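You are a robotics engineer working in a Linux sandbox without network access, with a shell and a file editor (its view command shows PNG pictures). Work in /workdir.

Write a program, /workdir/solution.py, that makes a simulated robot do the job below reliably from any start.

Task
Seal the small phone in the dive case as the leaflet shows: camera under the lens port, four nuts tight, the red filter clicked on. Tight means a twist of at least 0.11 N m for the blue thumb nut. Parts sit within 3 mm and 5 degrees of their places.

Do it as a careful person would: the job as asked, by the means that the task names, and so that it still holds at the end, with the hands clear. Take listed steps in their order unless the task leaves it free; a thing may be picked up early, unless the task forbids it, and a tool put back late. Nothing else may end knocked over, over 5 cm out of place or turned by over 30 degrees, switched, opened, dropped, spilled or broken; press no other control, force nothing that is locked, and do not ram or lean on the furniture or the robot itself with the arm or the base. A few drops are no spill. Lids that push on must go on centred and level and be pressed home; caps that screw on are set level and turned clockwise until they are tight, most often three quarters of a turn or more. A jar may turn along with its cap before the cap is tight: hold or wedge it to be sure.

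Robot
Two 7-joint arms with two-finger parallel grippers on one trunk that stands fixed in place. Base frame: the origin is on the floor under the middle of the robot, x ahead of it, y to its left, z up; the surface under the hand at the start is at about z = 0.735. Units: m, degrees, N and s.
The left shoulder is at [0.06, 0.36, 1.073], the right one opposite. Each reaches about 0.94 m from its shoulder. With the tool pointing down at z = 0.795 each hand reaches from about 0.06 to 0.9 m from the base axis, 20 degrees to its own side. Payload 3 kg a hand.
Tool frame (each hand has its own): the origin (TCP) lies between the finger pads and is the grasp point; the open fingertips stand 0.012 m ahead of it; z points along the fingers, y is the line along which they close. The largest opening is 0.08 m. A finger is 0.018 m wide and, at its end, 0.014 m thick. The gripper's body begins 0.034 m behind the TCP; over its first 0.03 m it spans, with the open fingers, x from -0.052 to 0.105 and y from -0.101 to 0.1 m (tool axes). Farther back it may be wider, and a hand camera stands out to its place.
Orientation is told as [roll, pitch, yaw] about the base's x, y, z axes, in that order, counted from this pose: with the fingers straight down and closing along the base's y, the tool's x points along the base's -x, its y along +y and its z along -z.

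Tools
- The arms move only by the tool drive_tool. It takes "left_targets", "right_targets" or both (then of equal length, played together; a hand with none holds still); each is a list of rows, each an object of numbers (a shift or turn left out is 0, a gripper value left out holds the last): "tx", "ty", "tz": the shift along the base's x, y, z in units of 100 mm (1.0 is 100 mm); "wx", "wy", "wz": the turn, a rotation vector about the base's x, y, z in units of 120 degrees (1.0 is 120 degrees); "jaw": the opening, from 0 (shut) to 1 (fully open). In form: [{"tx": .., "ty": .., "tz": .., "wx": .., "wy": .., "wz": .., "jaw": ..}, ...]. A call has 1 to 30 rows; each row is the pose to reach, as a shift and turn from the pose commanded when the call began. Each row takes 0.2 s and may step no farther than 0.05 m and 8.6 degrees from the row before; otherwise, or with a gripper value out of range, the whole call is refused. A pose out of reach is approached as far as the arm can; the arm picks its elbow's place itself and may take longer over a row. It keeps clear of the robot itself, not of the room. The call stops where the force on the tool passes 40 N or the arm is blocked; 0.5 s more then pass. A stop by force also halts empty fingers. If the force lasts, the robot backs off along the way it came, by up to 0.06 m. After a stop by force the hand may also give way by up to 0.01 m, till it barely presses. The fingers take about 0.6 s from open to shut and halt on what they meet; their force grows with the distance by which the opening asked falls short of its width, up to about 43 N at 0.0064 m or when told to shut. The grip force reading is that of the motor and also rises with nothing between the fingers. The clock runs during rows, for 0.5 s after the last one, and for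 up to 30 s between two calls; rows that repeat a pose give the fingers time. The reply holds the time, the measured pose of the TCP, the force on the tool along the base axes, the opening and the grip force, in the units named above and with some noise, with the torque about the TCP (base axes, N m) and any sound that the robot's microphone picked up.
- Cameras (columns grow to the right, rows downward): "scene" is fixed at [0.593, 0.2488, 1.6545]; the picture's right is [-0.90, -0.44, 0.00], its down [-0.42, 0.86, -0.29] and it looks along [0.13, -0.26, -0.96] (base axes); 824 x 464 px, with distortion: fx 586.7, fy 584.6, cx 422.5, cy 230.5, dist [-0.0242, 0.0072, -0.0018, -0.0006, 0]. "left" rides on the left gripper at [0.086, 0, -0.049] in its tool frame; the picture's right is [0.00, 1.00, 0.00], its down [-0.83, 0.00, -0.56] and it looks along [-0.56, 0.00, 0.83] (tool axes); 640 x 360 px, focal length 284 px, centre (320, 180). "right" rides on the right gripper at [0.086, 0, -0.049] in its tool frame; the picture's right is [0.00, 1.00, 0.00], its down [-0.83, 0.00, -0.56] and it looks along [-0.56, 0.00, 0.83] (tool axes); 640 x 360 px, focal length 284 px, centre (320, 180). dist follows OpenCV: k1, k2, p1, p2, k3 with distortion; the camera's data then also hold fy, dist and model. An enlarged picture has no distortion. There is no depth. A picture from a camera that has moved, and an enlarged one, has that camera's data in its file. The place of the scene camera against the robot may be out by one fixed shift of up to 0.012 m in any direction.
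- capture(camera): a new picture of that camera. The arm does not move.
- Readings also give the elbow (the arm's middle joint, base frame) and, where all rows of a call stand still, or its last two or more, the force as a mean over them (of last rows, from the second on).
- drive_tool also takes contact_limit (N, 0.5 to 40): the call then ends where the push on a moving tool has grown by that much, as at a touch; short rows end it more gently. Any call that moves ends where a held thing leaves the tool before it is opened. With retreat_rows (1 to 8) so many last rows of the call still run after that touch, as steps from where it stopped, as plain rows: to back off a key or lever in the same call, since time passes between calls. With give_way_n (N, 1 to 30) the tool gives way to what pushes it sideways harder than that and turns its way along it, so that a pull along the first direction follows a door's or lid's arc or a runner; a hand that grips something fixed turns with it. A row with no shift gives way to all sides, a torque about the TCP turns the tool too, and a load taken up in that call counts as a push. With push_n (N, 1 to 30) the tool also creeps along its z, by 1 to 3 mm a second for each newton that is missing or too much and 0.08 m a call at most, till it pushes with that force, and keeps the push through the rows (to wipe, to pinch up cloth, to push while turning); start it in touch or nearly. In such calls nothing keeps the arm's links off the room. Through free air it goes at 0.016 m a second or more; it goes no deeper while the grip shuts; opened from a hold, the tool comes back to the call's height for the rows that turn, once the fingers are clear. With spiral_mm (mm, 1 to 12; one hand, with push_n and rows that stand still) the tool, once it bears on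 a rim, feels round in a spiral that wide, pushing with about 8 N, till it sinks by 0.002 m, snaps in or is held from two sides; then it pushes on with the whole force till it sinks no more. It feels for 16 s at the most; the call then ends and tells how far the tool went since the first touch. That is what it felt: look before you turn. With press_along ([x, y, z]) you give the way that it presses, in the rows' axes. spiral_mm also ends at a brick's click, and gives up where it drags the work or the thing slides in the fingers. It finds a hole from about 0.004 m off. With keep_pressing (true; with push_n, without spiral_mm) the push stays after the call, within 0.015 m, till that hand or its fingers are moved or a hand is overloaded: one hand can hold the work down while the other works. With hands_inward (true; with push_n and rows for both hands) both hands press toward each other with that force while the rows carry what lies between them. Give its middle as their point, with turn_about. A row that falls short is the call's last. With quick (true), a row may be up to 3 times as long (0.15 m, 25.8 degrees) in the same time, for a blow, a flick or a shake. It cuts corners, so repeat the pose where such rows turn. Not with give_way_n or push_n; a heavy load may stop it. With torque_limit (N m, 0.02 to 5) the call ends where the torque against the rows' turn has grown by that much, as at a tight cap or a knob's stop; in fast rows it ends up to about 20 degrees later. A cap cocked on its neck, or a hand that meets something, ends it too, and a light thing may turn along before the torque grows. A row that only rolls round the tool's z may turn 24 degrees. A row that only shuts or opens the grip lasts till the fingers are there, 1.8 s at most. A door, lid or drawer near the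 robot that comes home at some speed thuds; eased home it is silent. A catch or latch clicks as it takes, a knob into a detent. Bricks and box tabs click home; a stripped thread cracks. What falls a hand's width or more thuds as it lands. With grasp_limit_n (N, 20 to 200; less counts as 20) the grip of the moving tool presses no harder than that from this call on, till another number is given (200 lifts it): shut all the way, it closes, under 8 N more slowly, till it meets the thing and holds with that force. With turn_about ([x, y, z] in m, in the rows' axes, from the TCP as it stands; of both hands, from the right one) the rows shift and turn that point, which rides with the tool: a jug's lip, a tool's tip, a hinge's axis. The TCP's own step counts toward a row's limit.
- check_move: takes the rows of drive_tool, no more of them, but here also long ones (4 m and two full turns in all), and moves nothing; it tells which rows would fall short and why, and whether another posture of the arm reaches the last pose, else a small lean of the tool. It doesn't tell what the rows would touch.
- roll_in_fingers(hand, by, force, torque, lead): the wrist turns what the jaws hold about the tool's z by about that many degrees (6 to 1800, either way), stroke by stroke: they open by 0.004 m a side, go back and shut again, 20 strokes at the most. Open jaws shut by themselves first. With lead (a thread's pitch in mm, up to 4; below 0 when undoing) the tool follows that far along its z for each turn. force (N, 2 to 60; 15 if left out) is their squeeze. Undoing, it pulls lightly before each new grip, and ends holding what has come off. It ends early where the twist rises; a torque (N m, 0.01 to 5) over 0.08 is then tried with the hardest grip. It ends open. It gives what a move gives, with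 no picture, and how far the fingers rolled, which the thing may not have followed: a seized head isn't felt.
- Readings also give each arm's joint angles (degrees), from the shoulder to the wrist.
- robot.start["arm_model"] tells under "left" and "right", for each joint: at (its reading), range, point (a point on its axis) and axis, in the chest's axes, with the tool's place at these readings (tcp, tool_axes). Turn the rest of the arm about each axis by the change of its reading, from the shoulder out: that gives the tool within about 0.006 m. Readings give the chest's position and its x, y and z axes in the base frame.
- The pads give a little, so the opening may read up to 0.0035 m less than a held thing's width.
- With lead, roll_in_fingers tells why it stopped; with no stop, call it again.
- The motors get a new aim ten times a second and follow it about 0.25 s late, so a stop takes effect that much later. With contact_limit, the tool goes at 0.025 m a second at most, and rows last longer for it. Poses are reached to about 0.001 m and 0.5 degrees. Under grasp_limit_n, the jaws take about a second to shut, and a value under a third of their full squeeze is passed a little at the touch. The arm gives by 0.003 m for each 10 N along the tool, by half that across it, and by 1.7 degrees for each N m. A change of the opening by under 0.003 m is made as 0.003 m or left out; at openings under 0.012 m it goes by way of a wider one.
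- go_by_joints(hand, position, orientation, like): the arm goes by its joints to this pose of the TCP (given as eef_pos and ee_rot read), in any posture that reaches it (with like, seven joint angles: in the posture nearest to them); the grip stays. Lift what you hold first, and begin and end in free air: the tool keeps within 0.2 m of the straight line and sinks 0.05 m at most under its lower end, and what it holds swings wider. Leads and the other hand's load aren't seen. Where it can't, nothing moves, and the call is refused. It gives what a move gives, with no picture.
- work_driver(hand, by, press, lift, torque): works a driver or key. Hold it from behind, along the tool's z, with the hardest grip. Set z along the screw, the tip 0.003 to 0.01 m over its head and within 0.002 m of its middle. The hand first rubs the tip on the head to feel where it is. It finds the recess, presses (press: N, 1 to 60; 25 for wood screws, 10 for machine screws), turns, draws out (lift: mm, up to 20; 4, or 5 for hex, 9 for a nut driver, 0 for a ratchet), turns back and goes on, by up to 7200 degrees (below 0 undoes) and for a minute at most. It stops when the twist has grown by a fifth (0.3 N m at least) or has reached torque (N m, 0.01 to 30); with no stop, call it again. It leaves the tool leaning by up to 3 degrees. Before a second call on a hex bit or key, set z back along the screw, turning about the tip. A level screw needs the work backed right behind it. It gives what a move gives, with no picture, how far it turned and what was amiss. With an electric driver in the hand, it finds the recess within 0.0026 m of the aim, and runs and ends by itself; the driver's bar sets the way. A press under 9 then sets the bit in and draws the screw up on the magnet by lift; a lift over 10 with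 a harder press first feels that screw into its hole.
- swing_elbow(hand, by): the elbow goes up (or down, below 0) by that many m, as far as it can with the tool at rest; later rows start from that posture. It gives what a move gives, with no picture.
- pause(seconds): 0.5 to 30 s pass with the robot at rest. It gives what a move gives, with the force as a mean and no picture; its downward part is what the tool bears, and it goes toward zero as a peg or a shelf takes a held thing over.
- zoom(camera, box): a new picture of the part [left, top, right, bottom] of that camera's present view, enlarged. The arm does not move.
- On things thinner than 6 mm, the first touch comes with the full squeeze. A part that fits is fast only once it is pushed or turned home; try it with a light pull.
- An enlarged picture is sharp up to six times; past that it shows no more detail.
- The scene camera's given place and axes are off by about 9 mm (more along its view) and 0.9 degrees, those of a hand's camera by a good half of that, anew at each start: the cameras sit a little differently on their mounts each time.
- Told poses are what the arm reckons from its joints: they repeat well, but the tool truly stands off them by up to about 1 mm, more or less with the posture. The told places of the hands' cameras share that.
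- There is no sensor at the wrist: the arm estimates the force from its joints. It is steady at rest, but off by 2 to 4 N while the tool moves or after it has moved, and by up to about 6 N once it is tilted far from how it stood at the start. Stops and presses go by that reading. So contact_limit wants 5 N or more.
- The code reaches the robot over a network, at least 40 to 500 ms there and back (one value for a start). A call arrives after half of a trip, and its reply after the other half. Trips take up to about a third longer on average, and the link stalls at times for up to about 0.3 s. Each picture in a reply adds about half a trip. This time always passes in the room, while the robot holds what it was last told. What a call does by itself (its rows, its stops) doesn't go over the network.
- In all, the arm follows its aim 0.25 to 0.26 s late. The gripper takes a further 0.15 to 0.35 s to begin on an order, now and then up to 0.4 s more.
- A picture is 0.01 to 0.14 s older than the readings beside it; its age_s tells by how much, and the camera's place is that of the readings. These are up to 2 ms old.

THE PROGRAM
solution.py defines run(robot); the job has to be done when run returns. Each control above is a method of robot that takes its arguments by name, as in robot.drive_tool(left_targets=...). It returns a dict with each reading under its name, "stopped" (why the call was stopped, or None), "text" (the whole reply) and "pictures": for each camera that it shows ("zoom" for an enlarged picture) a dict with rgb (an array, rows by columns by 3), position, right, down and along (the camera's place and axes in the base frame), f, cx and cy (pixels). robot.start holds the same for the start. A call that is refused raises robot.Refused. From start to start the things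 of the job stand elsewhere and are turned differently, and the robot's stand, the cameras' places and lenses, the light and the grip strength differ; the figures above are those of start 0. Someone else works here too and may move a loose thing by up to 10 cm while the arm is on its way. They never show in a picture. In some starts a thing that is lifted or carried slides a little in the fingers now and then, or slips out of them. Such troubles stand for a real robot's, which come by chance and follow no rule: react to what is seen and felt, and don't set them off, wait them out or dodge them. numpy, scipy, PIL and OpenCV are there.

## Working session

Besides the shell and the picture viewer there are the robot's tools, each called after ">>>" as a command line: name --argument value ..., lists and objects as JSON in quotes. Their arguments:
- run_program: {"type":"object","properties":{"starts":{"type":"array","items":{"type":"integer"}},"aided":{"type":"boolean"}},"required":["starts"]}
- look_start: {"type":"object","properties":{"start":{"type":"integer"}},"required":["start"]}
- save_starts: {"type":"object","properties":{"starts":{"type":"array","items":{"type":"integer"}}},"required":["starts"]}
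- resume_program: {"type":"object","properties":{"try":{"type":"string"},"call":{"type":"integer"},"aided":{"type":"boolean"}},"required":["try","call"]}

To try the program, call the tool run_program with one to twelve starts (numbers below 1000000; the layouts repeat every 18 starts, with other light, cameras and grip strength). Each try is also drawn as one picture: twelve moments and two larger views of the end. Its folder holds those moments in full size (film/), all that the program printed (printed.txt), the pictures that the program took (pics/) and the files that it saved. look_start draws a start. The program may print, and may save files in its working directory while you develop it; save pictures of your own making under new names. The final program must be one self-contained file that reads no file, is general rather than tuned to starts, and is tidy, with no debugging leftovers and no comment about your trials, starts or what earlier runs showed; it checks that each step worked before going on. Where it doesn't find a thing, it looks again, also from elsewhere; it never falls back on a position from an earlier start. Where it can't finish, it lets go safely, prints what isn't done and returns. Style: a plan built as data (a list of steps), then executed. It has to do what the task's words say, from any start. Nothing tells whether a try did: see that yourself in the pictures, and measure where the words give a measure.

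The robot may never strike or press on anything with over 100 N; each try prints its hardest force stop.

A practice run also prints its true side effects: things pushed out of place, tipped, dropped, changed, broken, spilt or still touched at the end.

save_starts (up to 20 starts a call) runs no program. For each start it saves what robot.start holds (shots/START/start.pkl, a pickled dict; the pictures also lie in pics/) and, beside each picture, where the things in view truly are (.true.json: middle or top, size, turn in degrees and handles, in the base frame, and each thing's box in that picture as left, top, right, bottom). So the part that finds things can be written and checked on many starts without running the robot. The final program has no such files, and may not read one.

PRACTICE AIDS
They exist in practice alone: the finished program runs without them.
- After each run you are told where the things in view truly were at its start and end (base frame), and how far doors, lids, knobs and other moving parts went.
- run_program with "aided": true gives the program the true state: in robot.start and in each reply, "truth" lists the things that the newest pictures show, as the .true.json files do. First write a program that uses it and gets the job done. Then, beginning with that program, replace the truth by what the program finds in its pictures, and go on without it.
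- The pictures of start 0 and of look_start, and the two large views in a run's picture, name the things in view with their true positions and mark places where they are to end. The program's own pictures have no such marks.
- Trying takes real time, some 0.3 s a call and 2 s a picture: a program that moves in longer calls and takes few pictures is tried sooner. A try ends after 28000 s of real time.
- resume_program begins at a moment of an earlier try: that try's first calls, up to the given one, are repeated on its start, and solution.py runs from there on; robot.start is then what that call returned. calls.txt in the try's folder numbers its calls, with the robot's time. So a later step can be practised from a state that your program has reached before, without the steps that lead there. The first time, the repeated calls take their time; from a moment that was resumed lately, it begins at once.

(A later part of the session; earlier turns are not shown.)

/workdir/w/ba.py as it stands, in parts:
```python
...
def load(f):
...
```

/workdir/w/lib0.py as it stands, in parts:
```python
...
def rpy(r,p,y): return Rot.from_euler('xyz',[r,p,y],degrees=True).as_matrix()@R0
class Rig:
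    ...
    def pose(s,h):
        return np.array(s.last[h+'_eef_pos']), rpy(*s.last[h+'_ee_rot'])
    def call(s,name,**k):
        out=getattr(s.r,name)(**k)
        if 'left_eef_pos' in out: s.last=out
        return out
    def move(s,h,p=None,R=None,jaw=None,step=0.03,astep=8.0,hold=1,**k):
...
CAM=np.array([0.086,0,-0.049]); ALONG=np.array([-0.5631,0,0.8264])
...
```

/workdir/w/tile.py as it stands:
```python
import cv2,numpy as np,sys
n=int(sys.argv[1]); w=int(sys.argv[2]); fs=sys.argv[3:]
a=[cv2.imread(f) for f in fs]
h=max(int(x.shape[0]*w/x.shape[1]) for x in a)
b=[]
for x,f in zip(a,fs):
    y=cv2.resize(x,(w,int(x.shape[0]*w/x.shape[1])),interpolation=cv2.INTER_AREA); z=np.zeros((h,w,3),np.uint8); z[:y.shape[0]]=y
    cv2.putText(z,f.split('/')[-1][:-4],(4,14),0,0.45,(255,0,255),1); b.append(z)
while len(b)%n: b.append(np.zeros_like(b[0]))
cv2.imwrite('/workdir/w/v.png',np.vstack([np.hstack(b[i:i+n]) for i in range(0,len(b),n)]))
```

View /workdir/w/v.png

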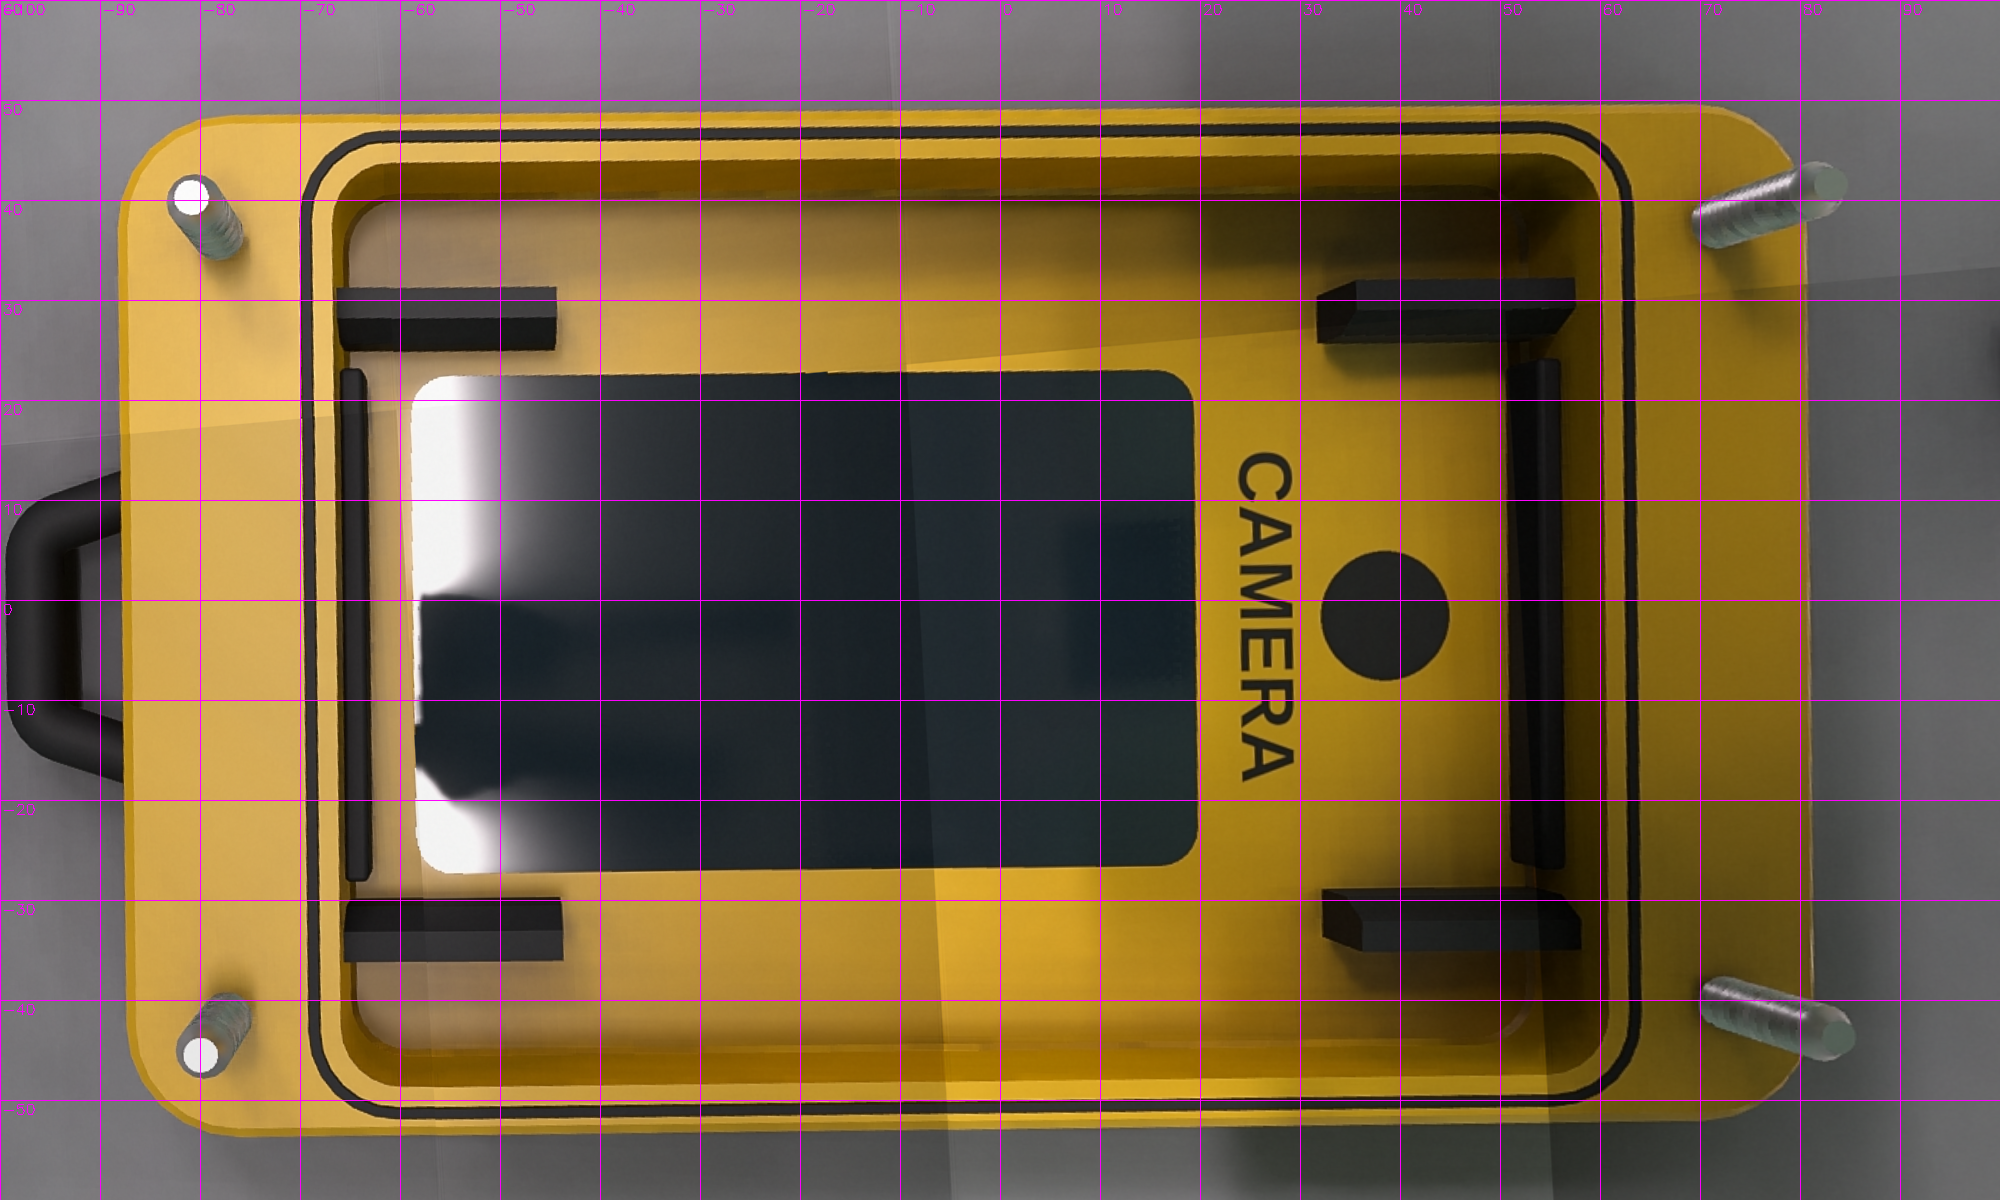

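```bash
cd /workdir; cat > w/off.py <<'E'
# offline parametric edge fitting
import pickle,numpy as np,cv2
from scipy.spatial.transform import Rotation as Rot
from scipy.optimize import least_squares
from scipy.ndimage import gaussian_filter1d
from ba import load
def rv(v): return Rot.from_rotvec(v).as_matrix()
def cam(pic,c):
    R=np.stack([pic['right'],pic['down'],pic['along']],1); u,_,vt=np.linalg.svd(R); R=u@vt
    return R@rv(c[3:]), pic['position']+R@c[:3]
def proj(pic,c,X):
    R,p=cam(pic,c); d=(X-p)@R
    return np.stack([pic['cx']+pic['f']*d[...,0]/d[...,2],pic['cy']+pic['f']*d[...,1]/d[...,2]],-1)
def rrect(a,b,r,z,cx=0,n=(24,16,5)):
    P=[];N=[]
    for s in (1,-1):
        for t in np.linspace(-.95,.95,n[0]): P.append([cx+t*(a-r),s*b,z]);N.append([0,s,0])
        for t in np.linspace(-.95,.95,n[1]): P.append([cx+s*a,t*(b-r),z]);N.append([s,0,0])
        for q in (1,-1):
            for t in np.linspace(.15,1.42,n[2]):
                P.append([cx+s*(a-r+r*np.cos(t)),q*(b-r+r*np.sin(t)),z]);N.append([s*np.cos(t),q*np.sin(t),0])
    return np.array(P,float),np.array(N,float)
def circ(x,y,r,z,n=24):
    t=np.arange(n)*2*np.pi/n; N=np.stack([np.cos(t),np.sin(t),0*t],1)
    return np.array([x,y,z])+r*N,N
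def search(F,u,n,rng,kind,wid=2):
    s=np.arange(-rng-6,rng+6.01,0.5)
    q=u[:,None]+s[None,:,None]*n[:,None]; t=np.stack([-n[:,1],n[:,0]],1)
    pr=sum(cv2.remap(F,(q[...,0]+k*t[:,None,0]).astype('f'),(q[...,1]+k*t[:,None,1]).astype('f'),cv2.INTER_LINEAR,borderValue=np.nan) for k in (-1.5,0,1.5))/3
    if kind==0: g=gaussian_filter1d(pr,wid*2,1,order=2)*wid**2*4
    else: g=kind*gaussian_filter1d(pr,2,1,order=1)*5
    g=np.nan_to_num(g[:,11:-11],nan=-1); s=s[11:-11]
    i=g[:,1:-1].argmax(1)+1; k=np.arange(len(u)); a,b,c=g[k,i-1],g[k,i],g[k,i+1]
    ok=(b>=a)&(b>=c)&(a>-1)&(c>-1)
    d=s[i]+0.5*np.clip(0.5*(a-c)/(a-2*b+c-1e-9),-1,1)
    return d,b*ok
def feats(pic):
    if 'F' not in pic:
        x=pic['rgb'].astype('f'); R,G,B=x[...,0],x[...,1],x[...,2]; S=R+G+B+60
        pic['F']=dict(l=np.log(S),y=(R+G-2*B)/S,b=(B-(R+G)/2)/S*2,r=(R-(G+B)/2)/S*2,t=((G+B)/2-R)/S*2)
        bad=(x.sum(2)==0)
        for k in pic['F']: pic['F'][k][bad]=np.nan
    return pic['F']
def solve(views,model,par,free,pose,c,rngs,fitc=True,draw=None,minstr=0.06,fitpose=True):
    names=list(free)
    def un(x):
        p=dict(par); p.update(zip(names,x[12:]*1e3)); return (x[:6] if fitpose else pose),(x[6:12] if fitc else c),p
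    def world(ps,P): return (P*1e-3)@rv(ps[3:]).T+ps[:3]
    x=np.r_[pose,c,[par[k]*1e-3 for k in names]]; x0=x.copy()
    for rng in rngs:
        ps,cc,p=un(x); obs=[]
        for vi,v in enumerate(views):
            eye=(cam(v,cc)[1]-ps[:3])@rv(ps[3:])*1e3
            for gi,(P,N,ft,kind,vis,*T) in enumerate(model(p,eye)):
                T=T[0] if T else np.cross([0,0,1],N)
                u=proj(v,cc,world(ps,P)); t=proj(v,cc,world(ps,P+T*.1))-u; o=proj(v,cc,world(ps,P+N*.1))-u
                n=np.stack([t[:,1],-t[:,0]],1); n/=np.linalg.norm(n,axis=1)[:,None]; n*=np.sign((n*o).sum(1))[:,None]
                d,st=search(feats(v)[ft],u,n,rng,kind)
                ok=(st>minstr)&vis
                obs.append((vi,gi,ok,(u+d[:,None]*n)[ok],n[ok]))
        def res(x):
            ps,cc,p=un(x); out=[]; cache={}
            for vi,gi,ok,q,n in obs:
                v=views[vi]
                if vi not in cache: cache[vi]=model(p,(cam(v,cc)[1]-ps[:3])@rv(ps[3:])*1e3)
                out.append(((proj(v,cc,world(ps,cache[vi][gi][0][ok]))-q)*n).sum(1))
            return np.r_[np.concatenate(out),(x-x0)*20]
        r=least_squares(res,x,loss='cauchy',f_scale=max(0.5,rng/8),x_scale=1e-3,max_nfev=15); x=r.x
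        print(rng,len(r.fun),np.median(abs(r.fun)).round(3))
    ps,cc,p=un(x)
    print('pose',ps[:3].round(5),np.degrees(ps[3:]).round(2),'cam',(cc[:3]*1e3).round(2),np.degrees(cc[3:]).round(2)); print({k:round(float(p[k]),2) for k in names})
    if draw:
        for vi,v in enumerate(views):
            im=np.ascontiguousarray(v['rgb'][:,:,::-1])
            for P,N,ft,kind,vis,*T in model(p,(cam(v,cc)[1]-ps[:3])@rv(ps[3:])*1e3):
                for a in proj(v,cc,world(ps,P))[vis]: cv2.circle(im,tuple(np.round(a*8).astype(int)),12,(255,0,255),-1,cv2.LINE_AA,3)
            cv2.imwrite(f'{draw}{vi}.png',im)
    return ps,cc,p
E
cat > w/fh.py <<'E'
from off import *
views=[load(f'../runs/004_start7/hous{i}.pkl') for i in range(6)]+[load('../runs/003_start7/hous.pkl')]
par=dict(ga=65.2,gb=48.2,gr=8,zt=16,wa=41,wb=26,wr=4,wx=-16.5,zf=3,dx=44,dr=7,oa=83,ob=50,orad=11,oz=15,sx=73.5,sy=38.5,sr=2.5,sz=30,tr=1.5,ca=62.5,cb=45.5,cr=6)
def model(p,eye,full=[0]):
    out=[]
    P,N=rrect(p['ga'],p['gb'],p['gr'],p['zt']); out.append((P,N,'l',0,np.ones(len(P),bool)))
    def seen(P):
        q=P+(eye-P)*((p['zt']-P[:,2])/(eye[2]-P[:,2]))[:,None]
        return (abs(q[:,0])<58)&(abs(q[:,1])<43)
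    P,N=rrect(p['wa'],p['wb'],p['wr'],p['zf'],p['wx']); out.append((P,N,'y',1,seen(P)))
    P,N=circ(p['dx'],0,p['dr'],p['zf']); out.append((P,N,'y',1,seen(P)))
    if FULL:
        P,N=rrect(p['oa'],p['ob'],p['orad'],p['oz']); out.append((P,N,'y',-1,((eye-P)*N).sum(1)<0))
        P,N=rrect(p['ca'],p['cb'],p['cr'],p['zt']); out.append((P,N,'l',1,((eye-P)*N).sum(1)<-20))
        for a in (1,-1):
            for b in (1,-1):
                c=np.array([a*p['sx'],b*p['sy'],0]); d=eye-c; n=np.array([-d[1],d[0],0]); n/=np.linalg.norm(n)
                P=np.array([c+s*n*p['sr']+[0,0,z] for s in (1,-1) for z in np.linspace(17,26,6)]); N=np.repeat([n,-n],6,0)
                out.append((P,N,'y',1,np.ones(12,bool),np.tile([0,0,1.],(12,1))))
    return out
FULL=0
ps,c,p=solve(views,model,par,[],np.array([0.6575,-0.0114,0.741,0,0,np.radians(-3)]),np.zeros(6),[30,20,12,8])
FULL=1
ps,c,p=solve(views,model,par,[k for k in par if k not in('zt','sz','tr')],ps,c,[8,5,3],draw='fh')
pickle.dump((ps,c,p),open('fh.pkl','wb'))
E
cd w; time python3 fh.py
```

```text
30 1513 2.207
20 1519 2.02
12 1473 1.892
8 1376 1.536
pose [ 0.65837 -0.0104   0.7421 ] [ 0.16  1.11 -1.64] cam [3.7  3.58 0.87] [ 0.28 -0.26 -0.91]
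{}
8 2432 0.561
5 2553 0.401
3 2521 0.381
pose [ 0.65827 -0.01041  0.741  ] [ 0.13  0.08 -2.25] cam [2.46 1.31 3.28] [-0.3   0.09 -0.17]
{'ga': 63.65, 'gb': 48.0, 'gr': 8.79, 'wa': 41.14, 'wb': 25.98, 'wr': 3.87, 'wx': -15.71, 'zf': 4.04, 'dx': 45.77, 'dr': 6.52, 'oa': 81.89, 'ob': 50.39, 'orad': 11.07, 'oz': 15.16, 'sx': 72.18, 'sy': 38.35, 'sr': 2.56, 'ca': 61.05, 'cb': 45.41, 'cr': 6.17}
real	0m18.061s
user	0m24.316s
sys	0m0.325s
```

```bash
cd /workdir/w; cat > fh2.py <<'E'
src=open('fh.py').read().split('FULL=0')[0]; exec(src)
ps,c,p=pickle.load(open('fh.pkl','rb')); FULL=1
ps,c,p=solve(views,model,p,[k for k in par if k not in('zt','sz','tr')],ps,c,[6,3,3],draw='fh')
pickle.dump((ps,c,p),open('fh.pkl','wb'))
for v in views:
    solve([v],model,p,[],ps,c,[3,3],fitc=False)
E
python3 fh2.py | grep -v '^[36] \|{}'
```

```text
pose [ 0.65827 -0.01041  0.74101] [ 0.13  0.08 -2.24] cam [2.45 1.32 3.32] [-0.3   0.09 -0.17]
{'ga': 63.63, 'gb': 47.99, 'gr': 8.99, 'wa': 41.13, 'wb': 25.97, 'wr': 3.87, 'wx': -15.71, 'zf': 4.04, 'dx': 45.75, 'dr': 6.52, 'oa': 81.86, 'ob': 50.37, 'orad': 11.07, 'oz': 15.16, 'sx': 72.16, 'sy': 38.34, 'sr': 2.56, 'ca': 61.03, 'cb': 45.4, 'cr': 6.17}
pose [ 0.65842 -0.0103   0.74065] [ 0.05 -0.17 -2.21] cam [2.45 1.32 3.32] [-0.3   0.09 -0.17]
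pose [ 0.65829 -0.01049  0.74084] [-0.    0.08 -2.26] cam [2.45 1.32 3.32] [-0.3   0.09 -0.17]
pose [ 0.65838 -0.01066  0.74105] [-0.21  0.22 -2.26] cam [2.45 1.32 3.32] [-0.3   0.09 -0.17]
pose [ 0.65845 -0.01058  0.74053] [-0.15  0.17 -2.26] cam [2.45 1.32 3.32] [-0.3   0.09 -0.17]
pose [ 0.65826 -0.01044  0.74103] [ 0.17 -0.13 -2.27] cam [2.45 1.32 3.32] [-0.3   0.09 -0.17]
pose [ 0.65825 -0.01047  0.74114] [ 0.26  0.14 -2.16] cam [2.45 1.32 3.32] [-0.3   0.09 -0.17]
pose [ 0.65813 -0.01043  0.74109] [ 0.07  0.01 -2.27] cam [2.45 1.32 3.32] [-0.3   0.09 -0.17]
```

View /workdir/w/fh1.png

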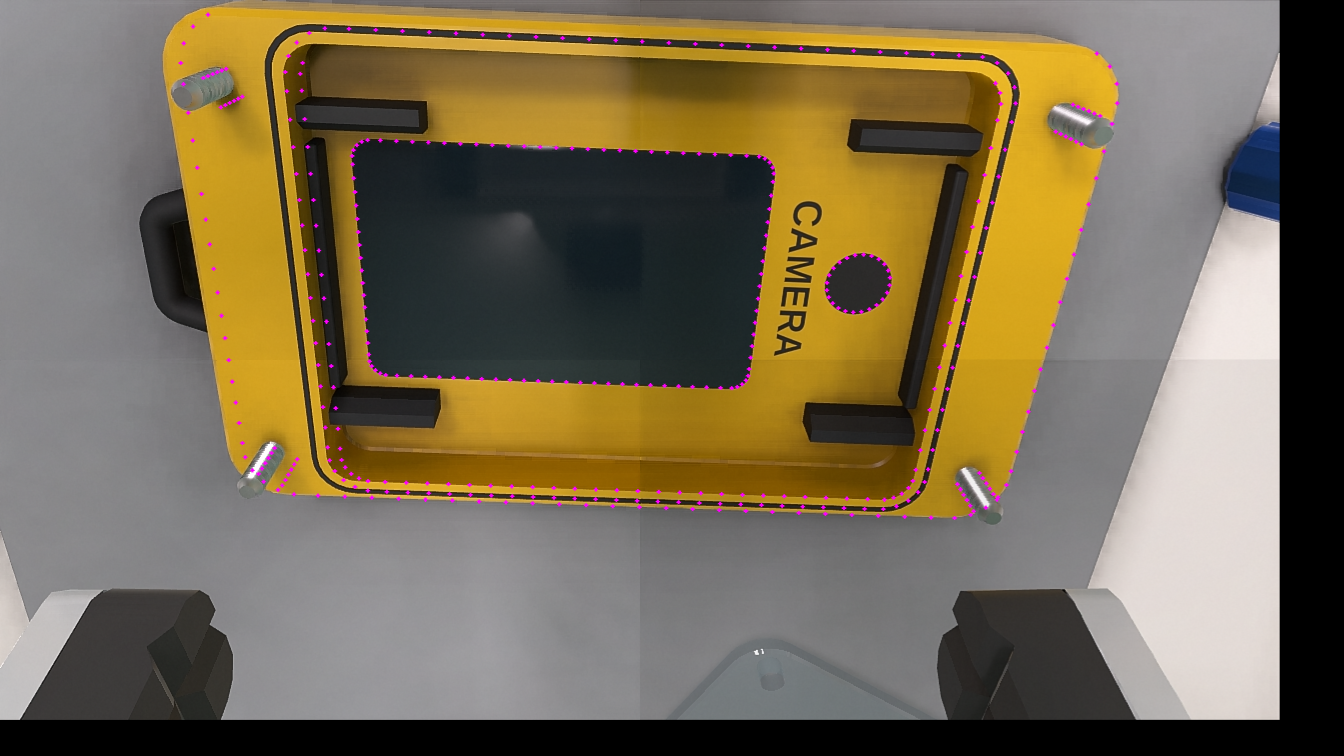

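```bash
cd /workdir/w; cat > fh2.py <<'E'
src=open('fh.py').read().split('FULL=0')[0]; exec(src)
ps,c,p=pickle.load(open('fh.pkl','rb')); FULL=1
if p['ga']<64:
    ps[0]-=0.0015
    for k in ('ga','wx','dx','oa','sx','ca'): p[k]+=1.5
ps,c,p=solve(views,model,p,[k for k in par if k not in('zt','sz','tr')],ps,c,[6,3,3],draw='fh')
pickle.dump((ps,c,p),open('fh.pkl','wb'))
for v in views:
    solve([v],model,p,[],ps,c,[3,3],fitc=False)
E
python3 fh2.py | grep -v '{}'; python3 tile.py 2 1000 fh1.png fh2.png
```

```text
6 2873 0.399
3 2875 0.383
3 2873 0.384
pose [ 0.65673 -0.01037  0.74101] [ 0.14  0.12 -2.25] cam [2.3  1.54 3.89] [-0.22  0.13 -0.17]
{'ga': 64.81, 'gb': 47.81, 'gr': 8.2, 'wa': 41.06, 'wb': 25.87, 'wr': 3.88, 'wx': -14.22, 'zf': 4.07, 'dx': 47.1, 'dr': 6.5, 'oa': 83.47, 'ob': 50.33, 'orad': 11.43, 'oz': 14.8, 'sx': 73.38, 'sy': 38.21, 'sr': 2.53, 'ca': 62.31, 'cb': 45.24, 'cr': 6.16}
3 408 0.217
3 408 0.219
pose [ 0.65677 -0.01026  0.74072] [ 0.09 -0.14 -2.18] cam [2.3  1.54 3.89] [-0.22  0.13 -0.17]
3 426 0.166
3 426 0.163
pose [ 0.65673 -0.01043  0.74087] [ 0.02  0.16 -2.26] cam [2.3  1.54 3.89] [-0.22  0.13 -0.17]
3 390 0.294
3 396 0.283
pose [ 0.65682 -0.01057  0.74112] [-0.18  0.25 -2.26] cam [2.3  1.54 3.89] [-0.22  0.13 -0.17]
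3 338 0.324
3 340 0.304
pose [ 0.65664 -0.01038  0.74064] [-0.09  0.17 -2.25] cam [2.3  1.54 3.89] [-0.22  0.13 -0.17]
3 482 0.168
3 482 0.16
pose [ 0.65677 -0.01041  0.74103] [ 0.16  0.09 -2.26] cam [2.3  1.54 3.89] [-0.22  0.13 -0.17]
3 418 0.283
3 417 0.284
pose [ 0.6568  -0.01042  0.74112] [ 0.31  0.23 -2.09] cam [2.3  1.54 3.89] [-0.22  0.13 -0.17]
3 464 0.369
3 452 0.337
pose [ 0.65667 -0.0104   0.74101] [ 0.13  0.14 -2.25] cam [2.3  1.54 3.89] [-0.22  0.13 -0.17]
```

View /workdir/w/v.png

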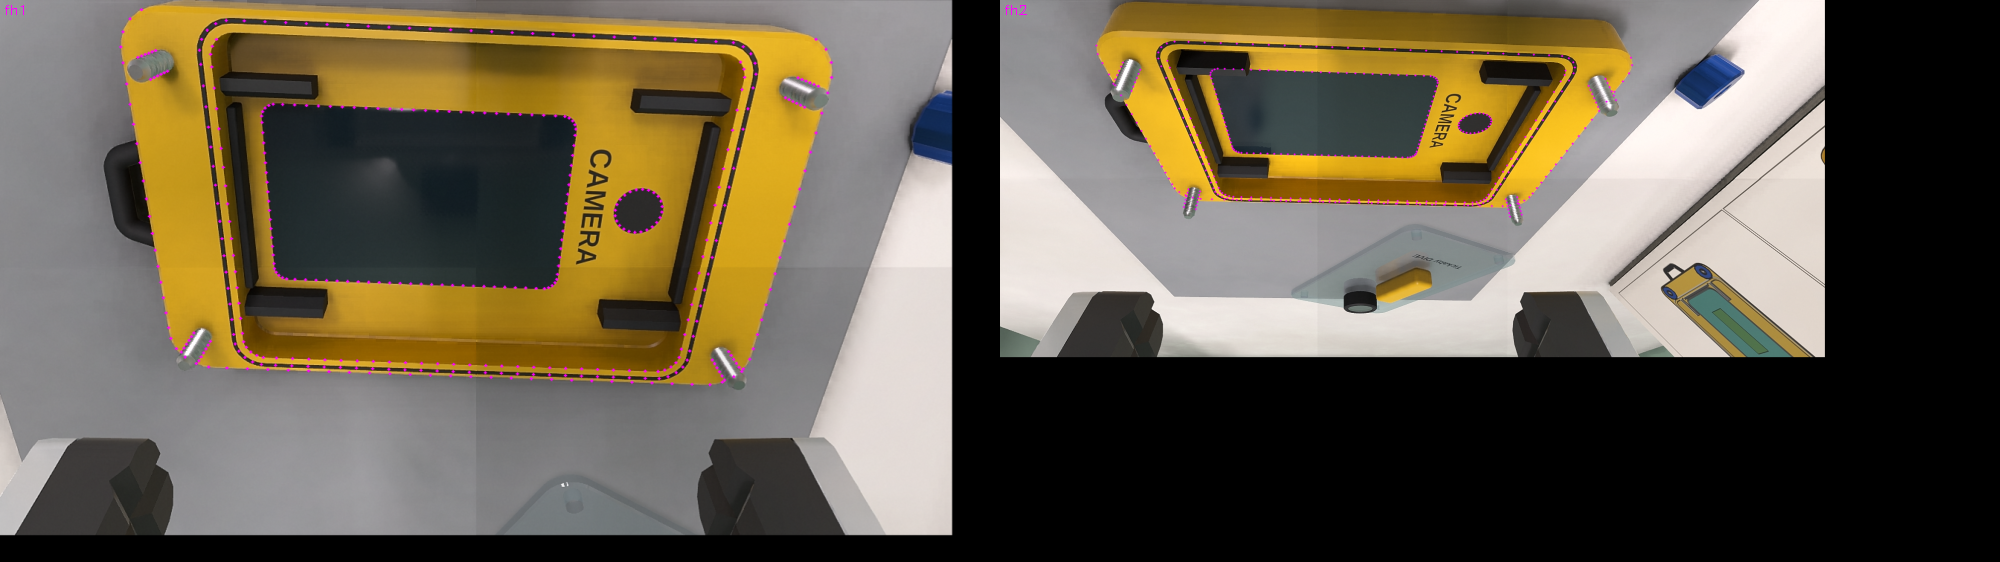

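```bash
cd /workdir; cat >> w/lib0.py <<'E'
def zoomat(g,cam,name,X,k,pic=None):
    if pic is None:
        p,R=g.pose(cam)
        pic=dict(position=p+R@CAM,right=R[:,1],along=R@ALONG,down=R@np.array([-ALONG[2],0,ALONG[0]]),f=283.9,cx=320,cy=180)
    u=proj(pic,X); w,h=640/k,360/k
    l=np.clip(u[0]-w/2,0,640-w); t=np.clip(u[1]-h/2,0,360-h)
    out=g.r.zoom(camera=cam,box=[l,t,l+w,t+h]); z=out['pictures']['zoom']
    cv2.imwrite(name+'.png',z['rgb'][:,:,::-1])
    pickle.dump(([z],{k:v for k,v in g.last.items() if k!='pictures'},out.get('truth')),open(name+'.pkl','wb'))
    return out
def zoomscene(g,name,X,k):
    pic=g.r.start['pictures']['scene'] if 'scene' in g.r.start['pictures'] else g.r.capture(camera='scene')['pictures']['scene']
    u=proj(pic,X); w,h=824/k,464/k
    l=np.clip(u[0]-w/2,0,824-w); t=np.clip(u[1]-h/2,0,464-h)
    out=g.r.zoom(camera='scene',box=[l,t,l+w,t+h]); z=out['pictures']['zoom']
    cv2.imwrite(name+'.png',z['rgb'][:,:,::-1]); return out
def say(tag,out,h):
    known=('stopped','text','time_s','truth','pictures','chest position','chest axes')
    ex={k:v for k,v in out.items() if k not in known and not k.startswith(('left_','right_')) and 'allow' not in k}
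    print(tag,out['time_s'],out[h+'_eef_pos'],out[h+'_ee_rot'],'F',out[h+'_ft_force'],'M',out[h+'_moment'],'gap',out[h+'_finger_gap'],out[h+'_grip_force'],out['stopped'] or '',ex or '')
def tr(out,*names):
    for t in out.get('truth') or []:
        if any(n in t['name'] for n in names): print('   ',t['name'],t['centre'],t['yaw'],t['tilt'],t['foot_top_z'],{k:v for k,v in t.items() if k not in('name','centre','yaw','tilt','foot_top_z','size')} or '')
def jaw(g,h,gap,n=1,**k):
    return g.call('drive_tool',**{h+'_targets':[dict(jaw=gap/0.08)]*n},**k)
def ax(yaw):
    a=np.radians(yaw); return np.array([np.cos(a),np.sin(a),0]),np.array([-np.sin(a),np.cos(a),0])
Z=np.array([0,0,1.])
E
cat w/lib0.py > solution.py; cat >> solution.py <<'E'
def run(robot):
    g=Rig(robot); h='left'
    T={t['name']:t for t in robot.start['truth']}
    yaw=T['dive housing']['yaw']+90; u,v=ax(yaw)
    H=np.array(T['dive housing']['centre'])+0.0075*u; H[2]=0.741
    g.move('right',[0.45,-0.45,1.05],rpy(0,0,0))
    R=rpy(0,0,yaw-90); P=H-0.0725*u+Z*(0.008+0.012)
    say('over',g.move(h,P+0.05*Z,R,jaw=0.4),h)
    say('over2',g.move(h,P+0.05*Z,R),h)
    say('rest',g.call('pause',seconds=0.5),h)
    say('down',g.move(h,P+0.002*Z,R,contact_limit=10),h)
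    say('shut',jaw(g,h,0),h)
    zoomat(g,h,'a',P,2)
    say('up',g.move(h,P+0.03*Z,R,step=0.005),h)
    say('rest',g.call('pause',seconds=0.5),h)
    tr(zoomat(g,h,'b',P,1),'housing')
    say('carry',g.move(h,P+0.03*Z+[-0.25,0,0],R,step=0.015),h)
    say('down',g.move(h,P-0.012*Z+[-0.25,0,0],R,contact_limit=6),h)
    say('open',jaw(g,h,0.032),h)
    say('up',g.move(h,P+0.1*Z+[-0.25,0,0],R),h)
    tr(zoomat(g,h,'c',P+[-0.2,0,0],1),'housing')
E
```

```text
(no output)
```

>>> run_program --starts '[0]' --aided true

```text
start 0: the program ran to its end; ended at 29 s after 15 calls; force stops 0; side effects: none; picture: runs/006_start0/film.png
truly, at the start (base frame, m): dive housing middle [0.741, 0.0, 0.756], turned -93.0 degrees; small teal phone middle [0.696, 0.119, 0.745], turned 85.0 degrees; clear housing lid middle [0.71, -0.15, 0.75], turned -92.0 degrees; blue thumb nut middle [0.664, 0.269, 0.745], turned 28.0 degrees; blue thumb nut middle [0.691, 0.229, 0.746], turned 174.0 degrees; blue thumb nut middle [0.611, 0.237, 0.746], turned -15.0 degrees; blue thumb nut middle [0.862, 0.109, 0.746], turned 175.0 degrees; red lens filter middle [0.617, -0.009, 0.747], turned -2.0 degrees; dive case board middle [0.734, 0.0, 0.738], turned -93.0 degrees
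truly, at the end (base frame, m): dive housing middle [0.49, 0.0, 0.75], turned -93.0 degrees; small teal phone middle [0.696, 0.119, 0.745], turned 85.0 degrees; clear housing lid middle [0.71, -0.15, 0.75], turned -92.0 degrees; blue thumb nut middle [0.664, 0.269, 0.745], turned 27.0 degrees; blue thumb nut middle [0.691, 0.229, 0.746], turned 174.0 degrees; blue thumb nut middle [0.611, 0.237, 0.746], turned -15.0 degrees; blue thumb nut middle [0.862, 0.109, 0.746], turned 175.0 degrees; red lens filter middle [0.617, -0.009, 0.747], turned -2.0 degrees; dive case board middle [0.734, 0.0, 0.738], turned -93.0 degrees
over 6.3 [0.6758, 0.004, 0.8101] [0.0, 0.0, -93.1] F [1.6, -2.6, 1.6] M [0.02, 0.08, 0.05] gap 0.032 0.1  
over2 7.6 [0.6766, 0.0034, 0.8117] [0.1, 0.0, -93.0] F [1.6, -3.1, 1.2] M [0.0, 0.07, 0.03] gap 0.032 0.0  
rest 8.8 [0.6766, 0.0035, 0.8117] [0.1, 0.0, -93.0] F [1.5, -3.1, 1.2] M [0.0, 0.06, 0.04] gap 0.032 0.1  
down 11.9 [0.6758, 0.0025, 0.7634] [0.1, 0.0, -93.0] F [0.6, -1.9, 0.6] M [-0.16, 0.0, 0.26] gap 0.032 0.1  
shut 13.3 [0.6758, 0.003, 0.7639] [0.1, 0.0, -93.0] F [2.0, -3.7, 2.2] M [-0.07, 0.08, 0.31] gap 0.0204 43.5  
up 16.1 [0.6763, 0.0037, 0.7901] [-0.4, 0.0, -93.0] F [-0.9, -2.0, -1.6] M [-0.06, -0.09, -0.19] gap 0.0204 42.8  
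rest 17.4 [0.6762, 0.0036, 0.7901] [-0.4, 0.0, -93.0] F [-0.8, -2.1, -1.6] M [-0.06, -0.08, -0.21] gap 0.0204 43.1  
    dive housing [0.741, 0.001, 0.782] -93.0 0 [0.766, 0.798] 
    clear housing lid [0.71, -0.15, 0.75] -92.0 0 [0.741, 0.759] 
carry 22.3 [0.4266, 0.0032, 0.7907] [0.0, 0.1, -92.9] F [-0.1, -2.3, -1.6] M [-0.18, -0.09, 0.05] gap 0.0204 43.0  
stopped stopped in row 2 (left hand): the force on the tool changed by as much as was asked; the commanded pose now lies on the row's line, as far along as the tool got
down 24.9 [0.4255, 0.0031, 0.7577] [0.1, 0.2, -92.9] F [-0.5, -3.1, 0.5] M [-0.11, -0.11, 0.05] gap 0.0204 43.3 stopped in row 2 (left hand): the force on the tool changed by as much as was asked; the commanded pose now lies on the row's line, as far along as the tool got {'stopped in row 2 (left hand)': "the force on the tool changed by as much as was asked; the commanded pose now lies on the row's line, as far along as the tool got"}
open 26.3 [0.4255, 0.0032, 0.7577] [0.3, -0.3, -92.9] F [-0.2, -3.6, 0.7] M [-0.03, -0.2, 0.07] gap 0.0322 0.0  
up 28.1 [0.4262, 0.0041, 0.8607] [0.0, 0.1, -92.9] F [0.4, -1.6, 0.6] M [-0.24, -0.06, 0.07] gap 0.0322 0.1  
    dive housing [0.49, 0.0, 0.75] -93.0 0 [0.735, 0.765] 
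    clear housing lid [0.71, -0.15, 0.75] -92.0 0 [0.741, 0.759]
```

```bash
cd /workdir; cat > w/top.py <<'E'
import pickle,numpy as np,cv2,json
ims=[]
for s in range(18):
    d=pickle.load(open(f'shots/{s}/start.pkl','rb')); p=d['pictures']['scene']
    xs=np.arange(1.15,0.0,-0.004); ys=np.arange(0.7,-0.7,-0.0044)
    X=np.stack(np.broadcast_arrays(xs[:,None],ys[None,:],0.735),-1)-p['position']
    z=X@p['along']; a=X@p['right']/z; b=X@p['down']/z; r=a*a+b*b; k=1+p['dist'][0]*r+p['dist'][1]*r*r
    im=cv2.remap(p['rgb'],(p['cx']+p['f']*a*k).astype('f'),(p['cy']+p['fy']*b*k).astype('f'),cv2.INTER_LINEAR)[:,:,::-1].copy()
    for x in (0.2,0.3,0.4,0.5): cv2.line(im,(0,int((1.15-x)/.004)),(400,int((1.15-x)/.004)),(255,0,255),1)
    cv2.putText(im,str(s),(4,20),0,.7,(0,0,255),2); ims.append(im)
cv2.imwrite('w/v.png',np.vstack([np.hstack(ims[i:i+6]) for i in (0,6,12)]))
E
python3 w/top.py
cat w/lib0.py > solution.py; cat >> solution.py <<'E'
def run(robot):
    g=Rig(robot); h='left'
    out=robot.check_move(left_targets=[dict(tx=-1),dict(tx=3,tz=-2.5),dict(tx=0,tz=-2.5,wz=1.0),dict(tx=0,tz=-2.5,wz=-1.0),dict(tx=0,tz=-2.5,wz=-2.2)])
    print({k:v for k,v in out.items()})
    out=robot.check_move(left_targets=[dict(tx=-1),dict(tx=-1,tz=-2,wz=-1.9)])
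    print({k:v for k,v in out.items()})
    R=rpy(0,0,-90); P=np.array([0.42,0.05,0.83])
    g.move('right',[0.45,-0.45,1.05],rpy(0,0,0))
    say('a',g.move(h,P,R),h)
    for i in range(3): say('fix',g.move(h,P,R,hold=0),h)
    for i in range(1,7): say('down',g.move(h,P-0.004*i*Z,R,hold=0),h)
    say('a',g.move(h,P,R),h)
    for i in range(1,7): say('rel',g.call('drive_tool',left_targets=[dict(tz=-0.04)]),h)
    for i in range(1,7): say('relx',g.call('drive_tool',left_targets=[dict(tx=0.003)]),h)
    for i in range(1,7): say('rely',g.call('drive_tool',left_targets=[dict(ty=0.003)]),h)
    for i in range(1,7): say('rel-y',g.call('drive_tool',left_targets=[dict(ty=-0.003)]),h)
    print(g.last['text'])
E
```

```text
(no output)
```

View /workdir/w/v.png

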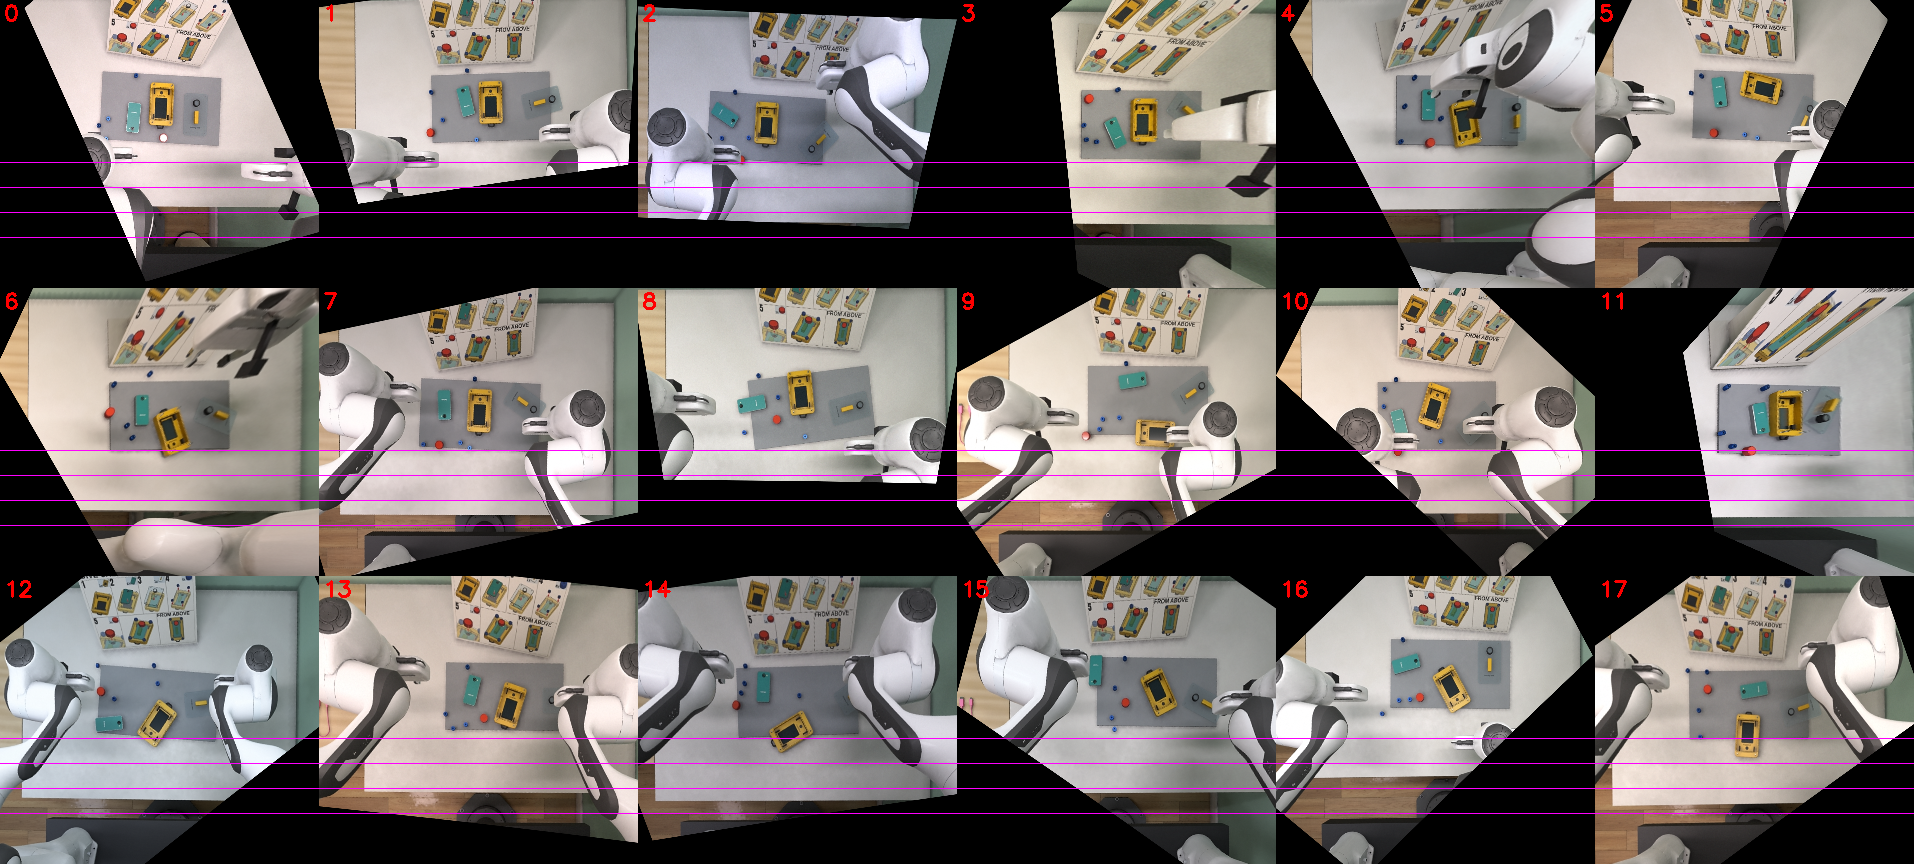

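>>> run_program --starts '[0]'

```text
start 0: the program ran to its end; ended at 42 s after 38 calls; force stops 0; side effects: none; picture: runs/007_start0/film.png
truly, at the start (base frame, m): dive housing middle [0.741, 0.0, 0.756], turned -93.0 degrees; small teal phone middle [0.696, 0.119, 0.745], turned 85.0 degrees; clear housing lid middle [0.71, -0.15, 0.75], turned -92.0 degrees; blue thumb nut middle [0.664, 0.269, 0.745], turned 28.0 degrees; blue thumb nut middle [0.691, 0.229, 0.746], turned 174.0 degrees; blue thumb nut middle [0.611, 0.237, 0.746], turned -15.0 degrees; blue thumb nut middle [0.862, 0.109, 0.746], turned 175.0 degrees; red lens filter middle [0.617, -0.009, 0.747], turned -2.0 degrees; dive case board middle [0.734, 0.0, 0.738], turned -93.0 degrees
truly, at the end (base frame, m): dive housing middle [0.741, 0.0, 0.756], turned -93.0 degrees; small teal phone middle [0.696, 0.119, 0.745], turned 85.0 degrees; clear housing lid middle [0.71, -0.15, 0.75], turned -92.0 degrees; blue thumb nut middle [0.664, 0.269, 0.745], turned 28.0 degrees; blue thumb nut middle [0.691, 0.229, 0.746], turned 174.0 degrees; blue thumb nut middle [0.611, 0.237, 0.746], turned -15.0 degrees; blue thumb nut middle [0.862, 0.109, 0.746], turned 175.0 degrees; red lens filter middle [0.617, -0.009, 0.747], turned -2.0 degrees; dive case board middle [0.734, 0.0, 0.738], turned -93.0 degrees
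0506, 0.8062] [0.2, 0.1, -89.9] F [-0.4, -3.7, 0.1] M [0.23, -0.09, 0.19] gap 0.08 0.1  
relx 27.7 [0.4207, 0.0506, 0.8062] [0.2, 0.1, -89.9] F [-0.4, -3.7, 0.1] M [0.23, -0.09, 0.19] gap 0.08 0.1  
relx 28.8 [0.4212, 0.0497, 0.806] [0.2, 0.1, -89.9] F [-0.4, -4.1, 0.3] M [0.19, -0.16, 0.18] gap 0.08 0.1  
relx 29.8 [0.4212, 0.0498, 0.8061] [0.2, 0.1, -89.9] F [-0.5, -4.0, 0.3] M [0.18, -0.17, 0.16] gap 0.08 0.1  
rely 30.8 [0.4222, 0.0504, 0.8064] [0.2, 0.1, -89.9] F [-0.5, -3.9, -0.3] M [0.21, -0.12, 0.22] gap 0.08 0.1  
rely 31.8 [0.4222, 0.0504, 0.8064] [0.2, 0.1, -89.9] F [-0.5, -4.0, -0.2] M [0.22, -0.12, 0.22] gap 0.08 0.1  
rely 32.9 [0.4216, 0.0515, 0.8063] [0.2, 0.1, -89.9] F [-0.9, -3.8, -0.6] M [0.11, -0.2, 0.23] gap 0.08 0.1  
rely 33.9 [0.4217, 0.0511, 0.8062] [0.2, 0.1, -89.9] F [-0.9, -4.0, -0.6] M [0.14, -0.21, 0.27] gap 0.08 0.1  
rely 34.9 [0.4217, 0.0511, 0.8063] [0.2, 0.1, -89.9] F [-0.9, -4.0, -0.6] M [0.13, -0.22, 0.25] gap 0.08 0.1  
rely 35.9 [0.4211, 0.052, 0.8063] [0.2, 0.1, -89.9] F [-0.7, -4.2, -0.3] M [0.12, -0.21, 0.16] gap 0.08 0.0  
rel-y 36.9 [0.4212, 0.0519, 0.8062] [0.2, 0.1, -89.9] F [-0.7, -4.3, -0.4] M [0.13, -0.22, 0.17] gap 0.08 0.3  
rel-y 37.9 [0.4215, 0.0513, 0.8062] [0.2, 0.1, -89.9] F [-0.7, -4.2, -0.4] M [0.04, -0.25, 0.12] gap 0.08 0.1  
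rel-y 38.9 [0.4216, 0.0514, 0.8063] [0.2, 0.1, -89.9] F [-0.8, -4.2, -0.5] M [0.04, -0.24, 0.12] gap 0.08 0.0  
rel-y 39.9 [0.4216, 0.0514, 0.8062] [0.2, 0.1, -89.9] F [-0.9, -4.2, -0.4] M [0.04, -0.26, 0.12] gap 0.08 0.0  
rel-y 40.9 [0.422, 0.0502, 0.8063] [0.2, 0.1, -89.9] F [-0.5, -3.5, -1.2] M [0.03, -0.21, 0.12] gap 0.08 0.0  
rel-y 42.0 [0.422, 0.0502, 0.8063] [0.2, 0.1, -89.9] F [-0.5, -3.5, -1.2] M [0.03, -0.2, 0.12] gap 0.08 0.2  
time_s: 42.0
left_eef_pos: [0.422, 0.0502, 0.8063]
left_ee_rot: [0.2, 0.1, -89.9]
left_ft_force: [-0.5, -3.5, -1.2]
left_moment: [0.03, -0.2, 0.12]
left_finger_gap: 0.08
left_grip_force: 0.2
left_joint angles: [22.2, 19.6, 16.0, 140.9, -15.8, 20.7, -37.8]
left_elbow: [0.2191, 0.271, 1.344]
right_eef_pos: [0.4501, -0.4497, 1.05]
right_ee_rot: [0.3, 0.0, -0.3]
right_ft_force: [-1.0, 1.2, 1.4]
right_moment: [-0.2, -0.12, -0.02]
right_finger_gap: 0.08
right_grip_force: 0.1
right_joint angles: [-1.2, -24.9, -11.4, 147.0, -5.3, 57.5, -8.4]
right_elbow: [-0.0001, -0.3751, 1.3941]
left joints allow a turn about the tool's z of: [200.0, -210.0]
chest position: [0.0001, 0.0001, 1.0731]
chest axes: [[1.0, 0.0, 0.0], [0.0, 1.0, 0.0], [0.0, 0.0, 1.0]]
```

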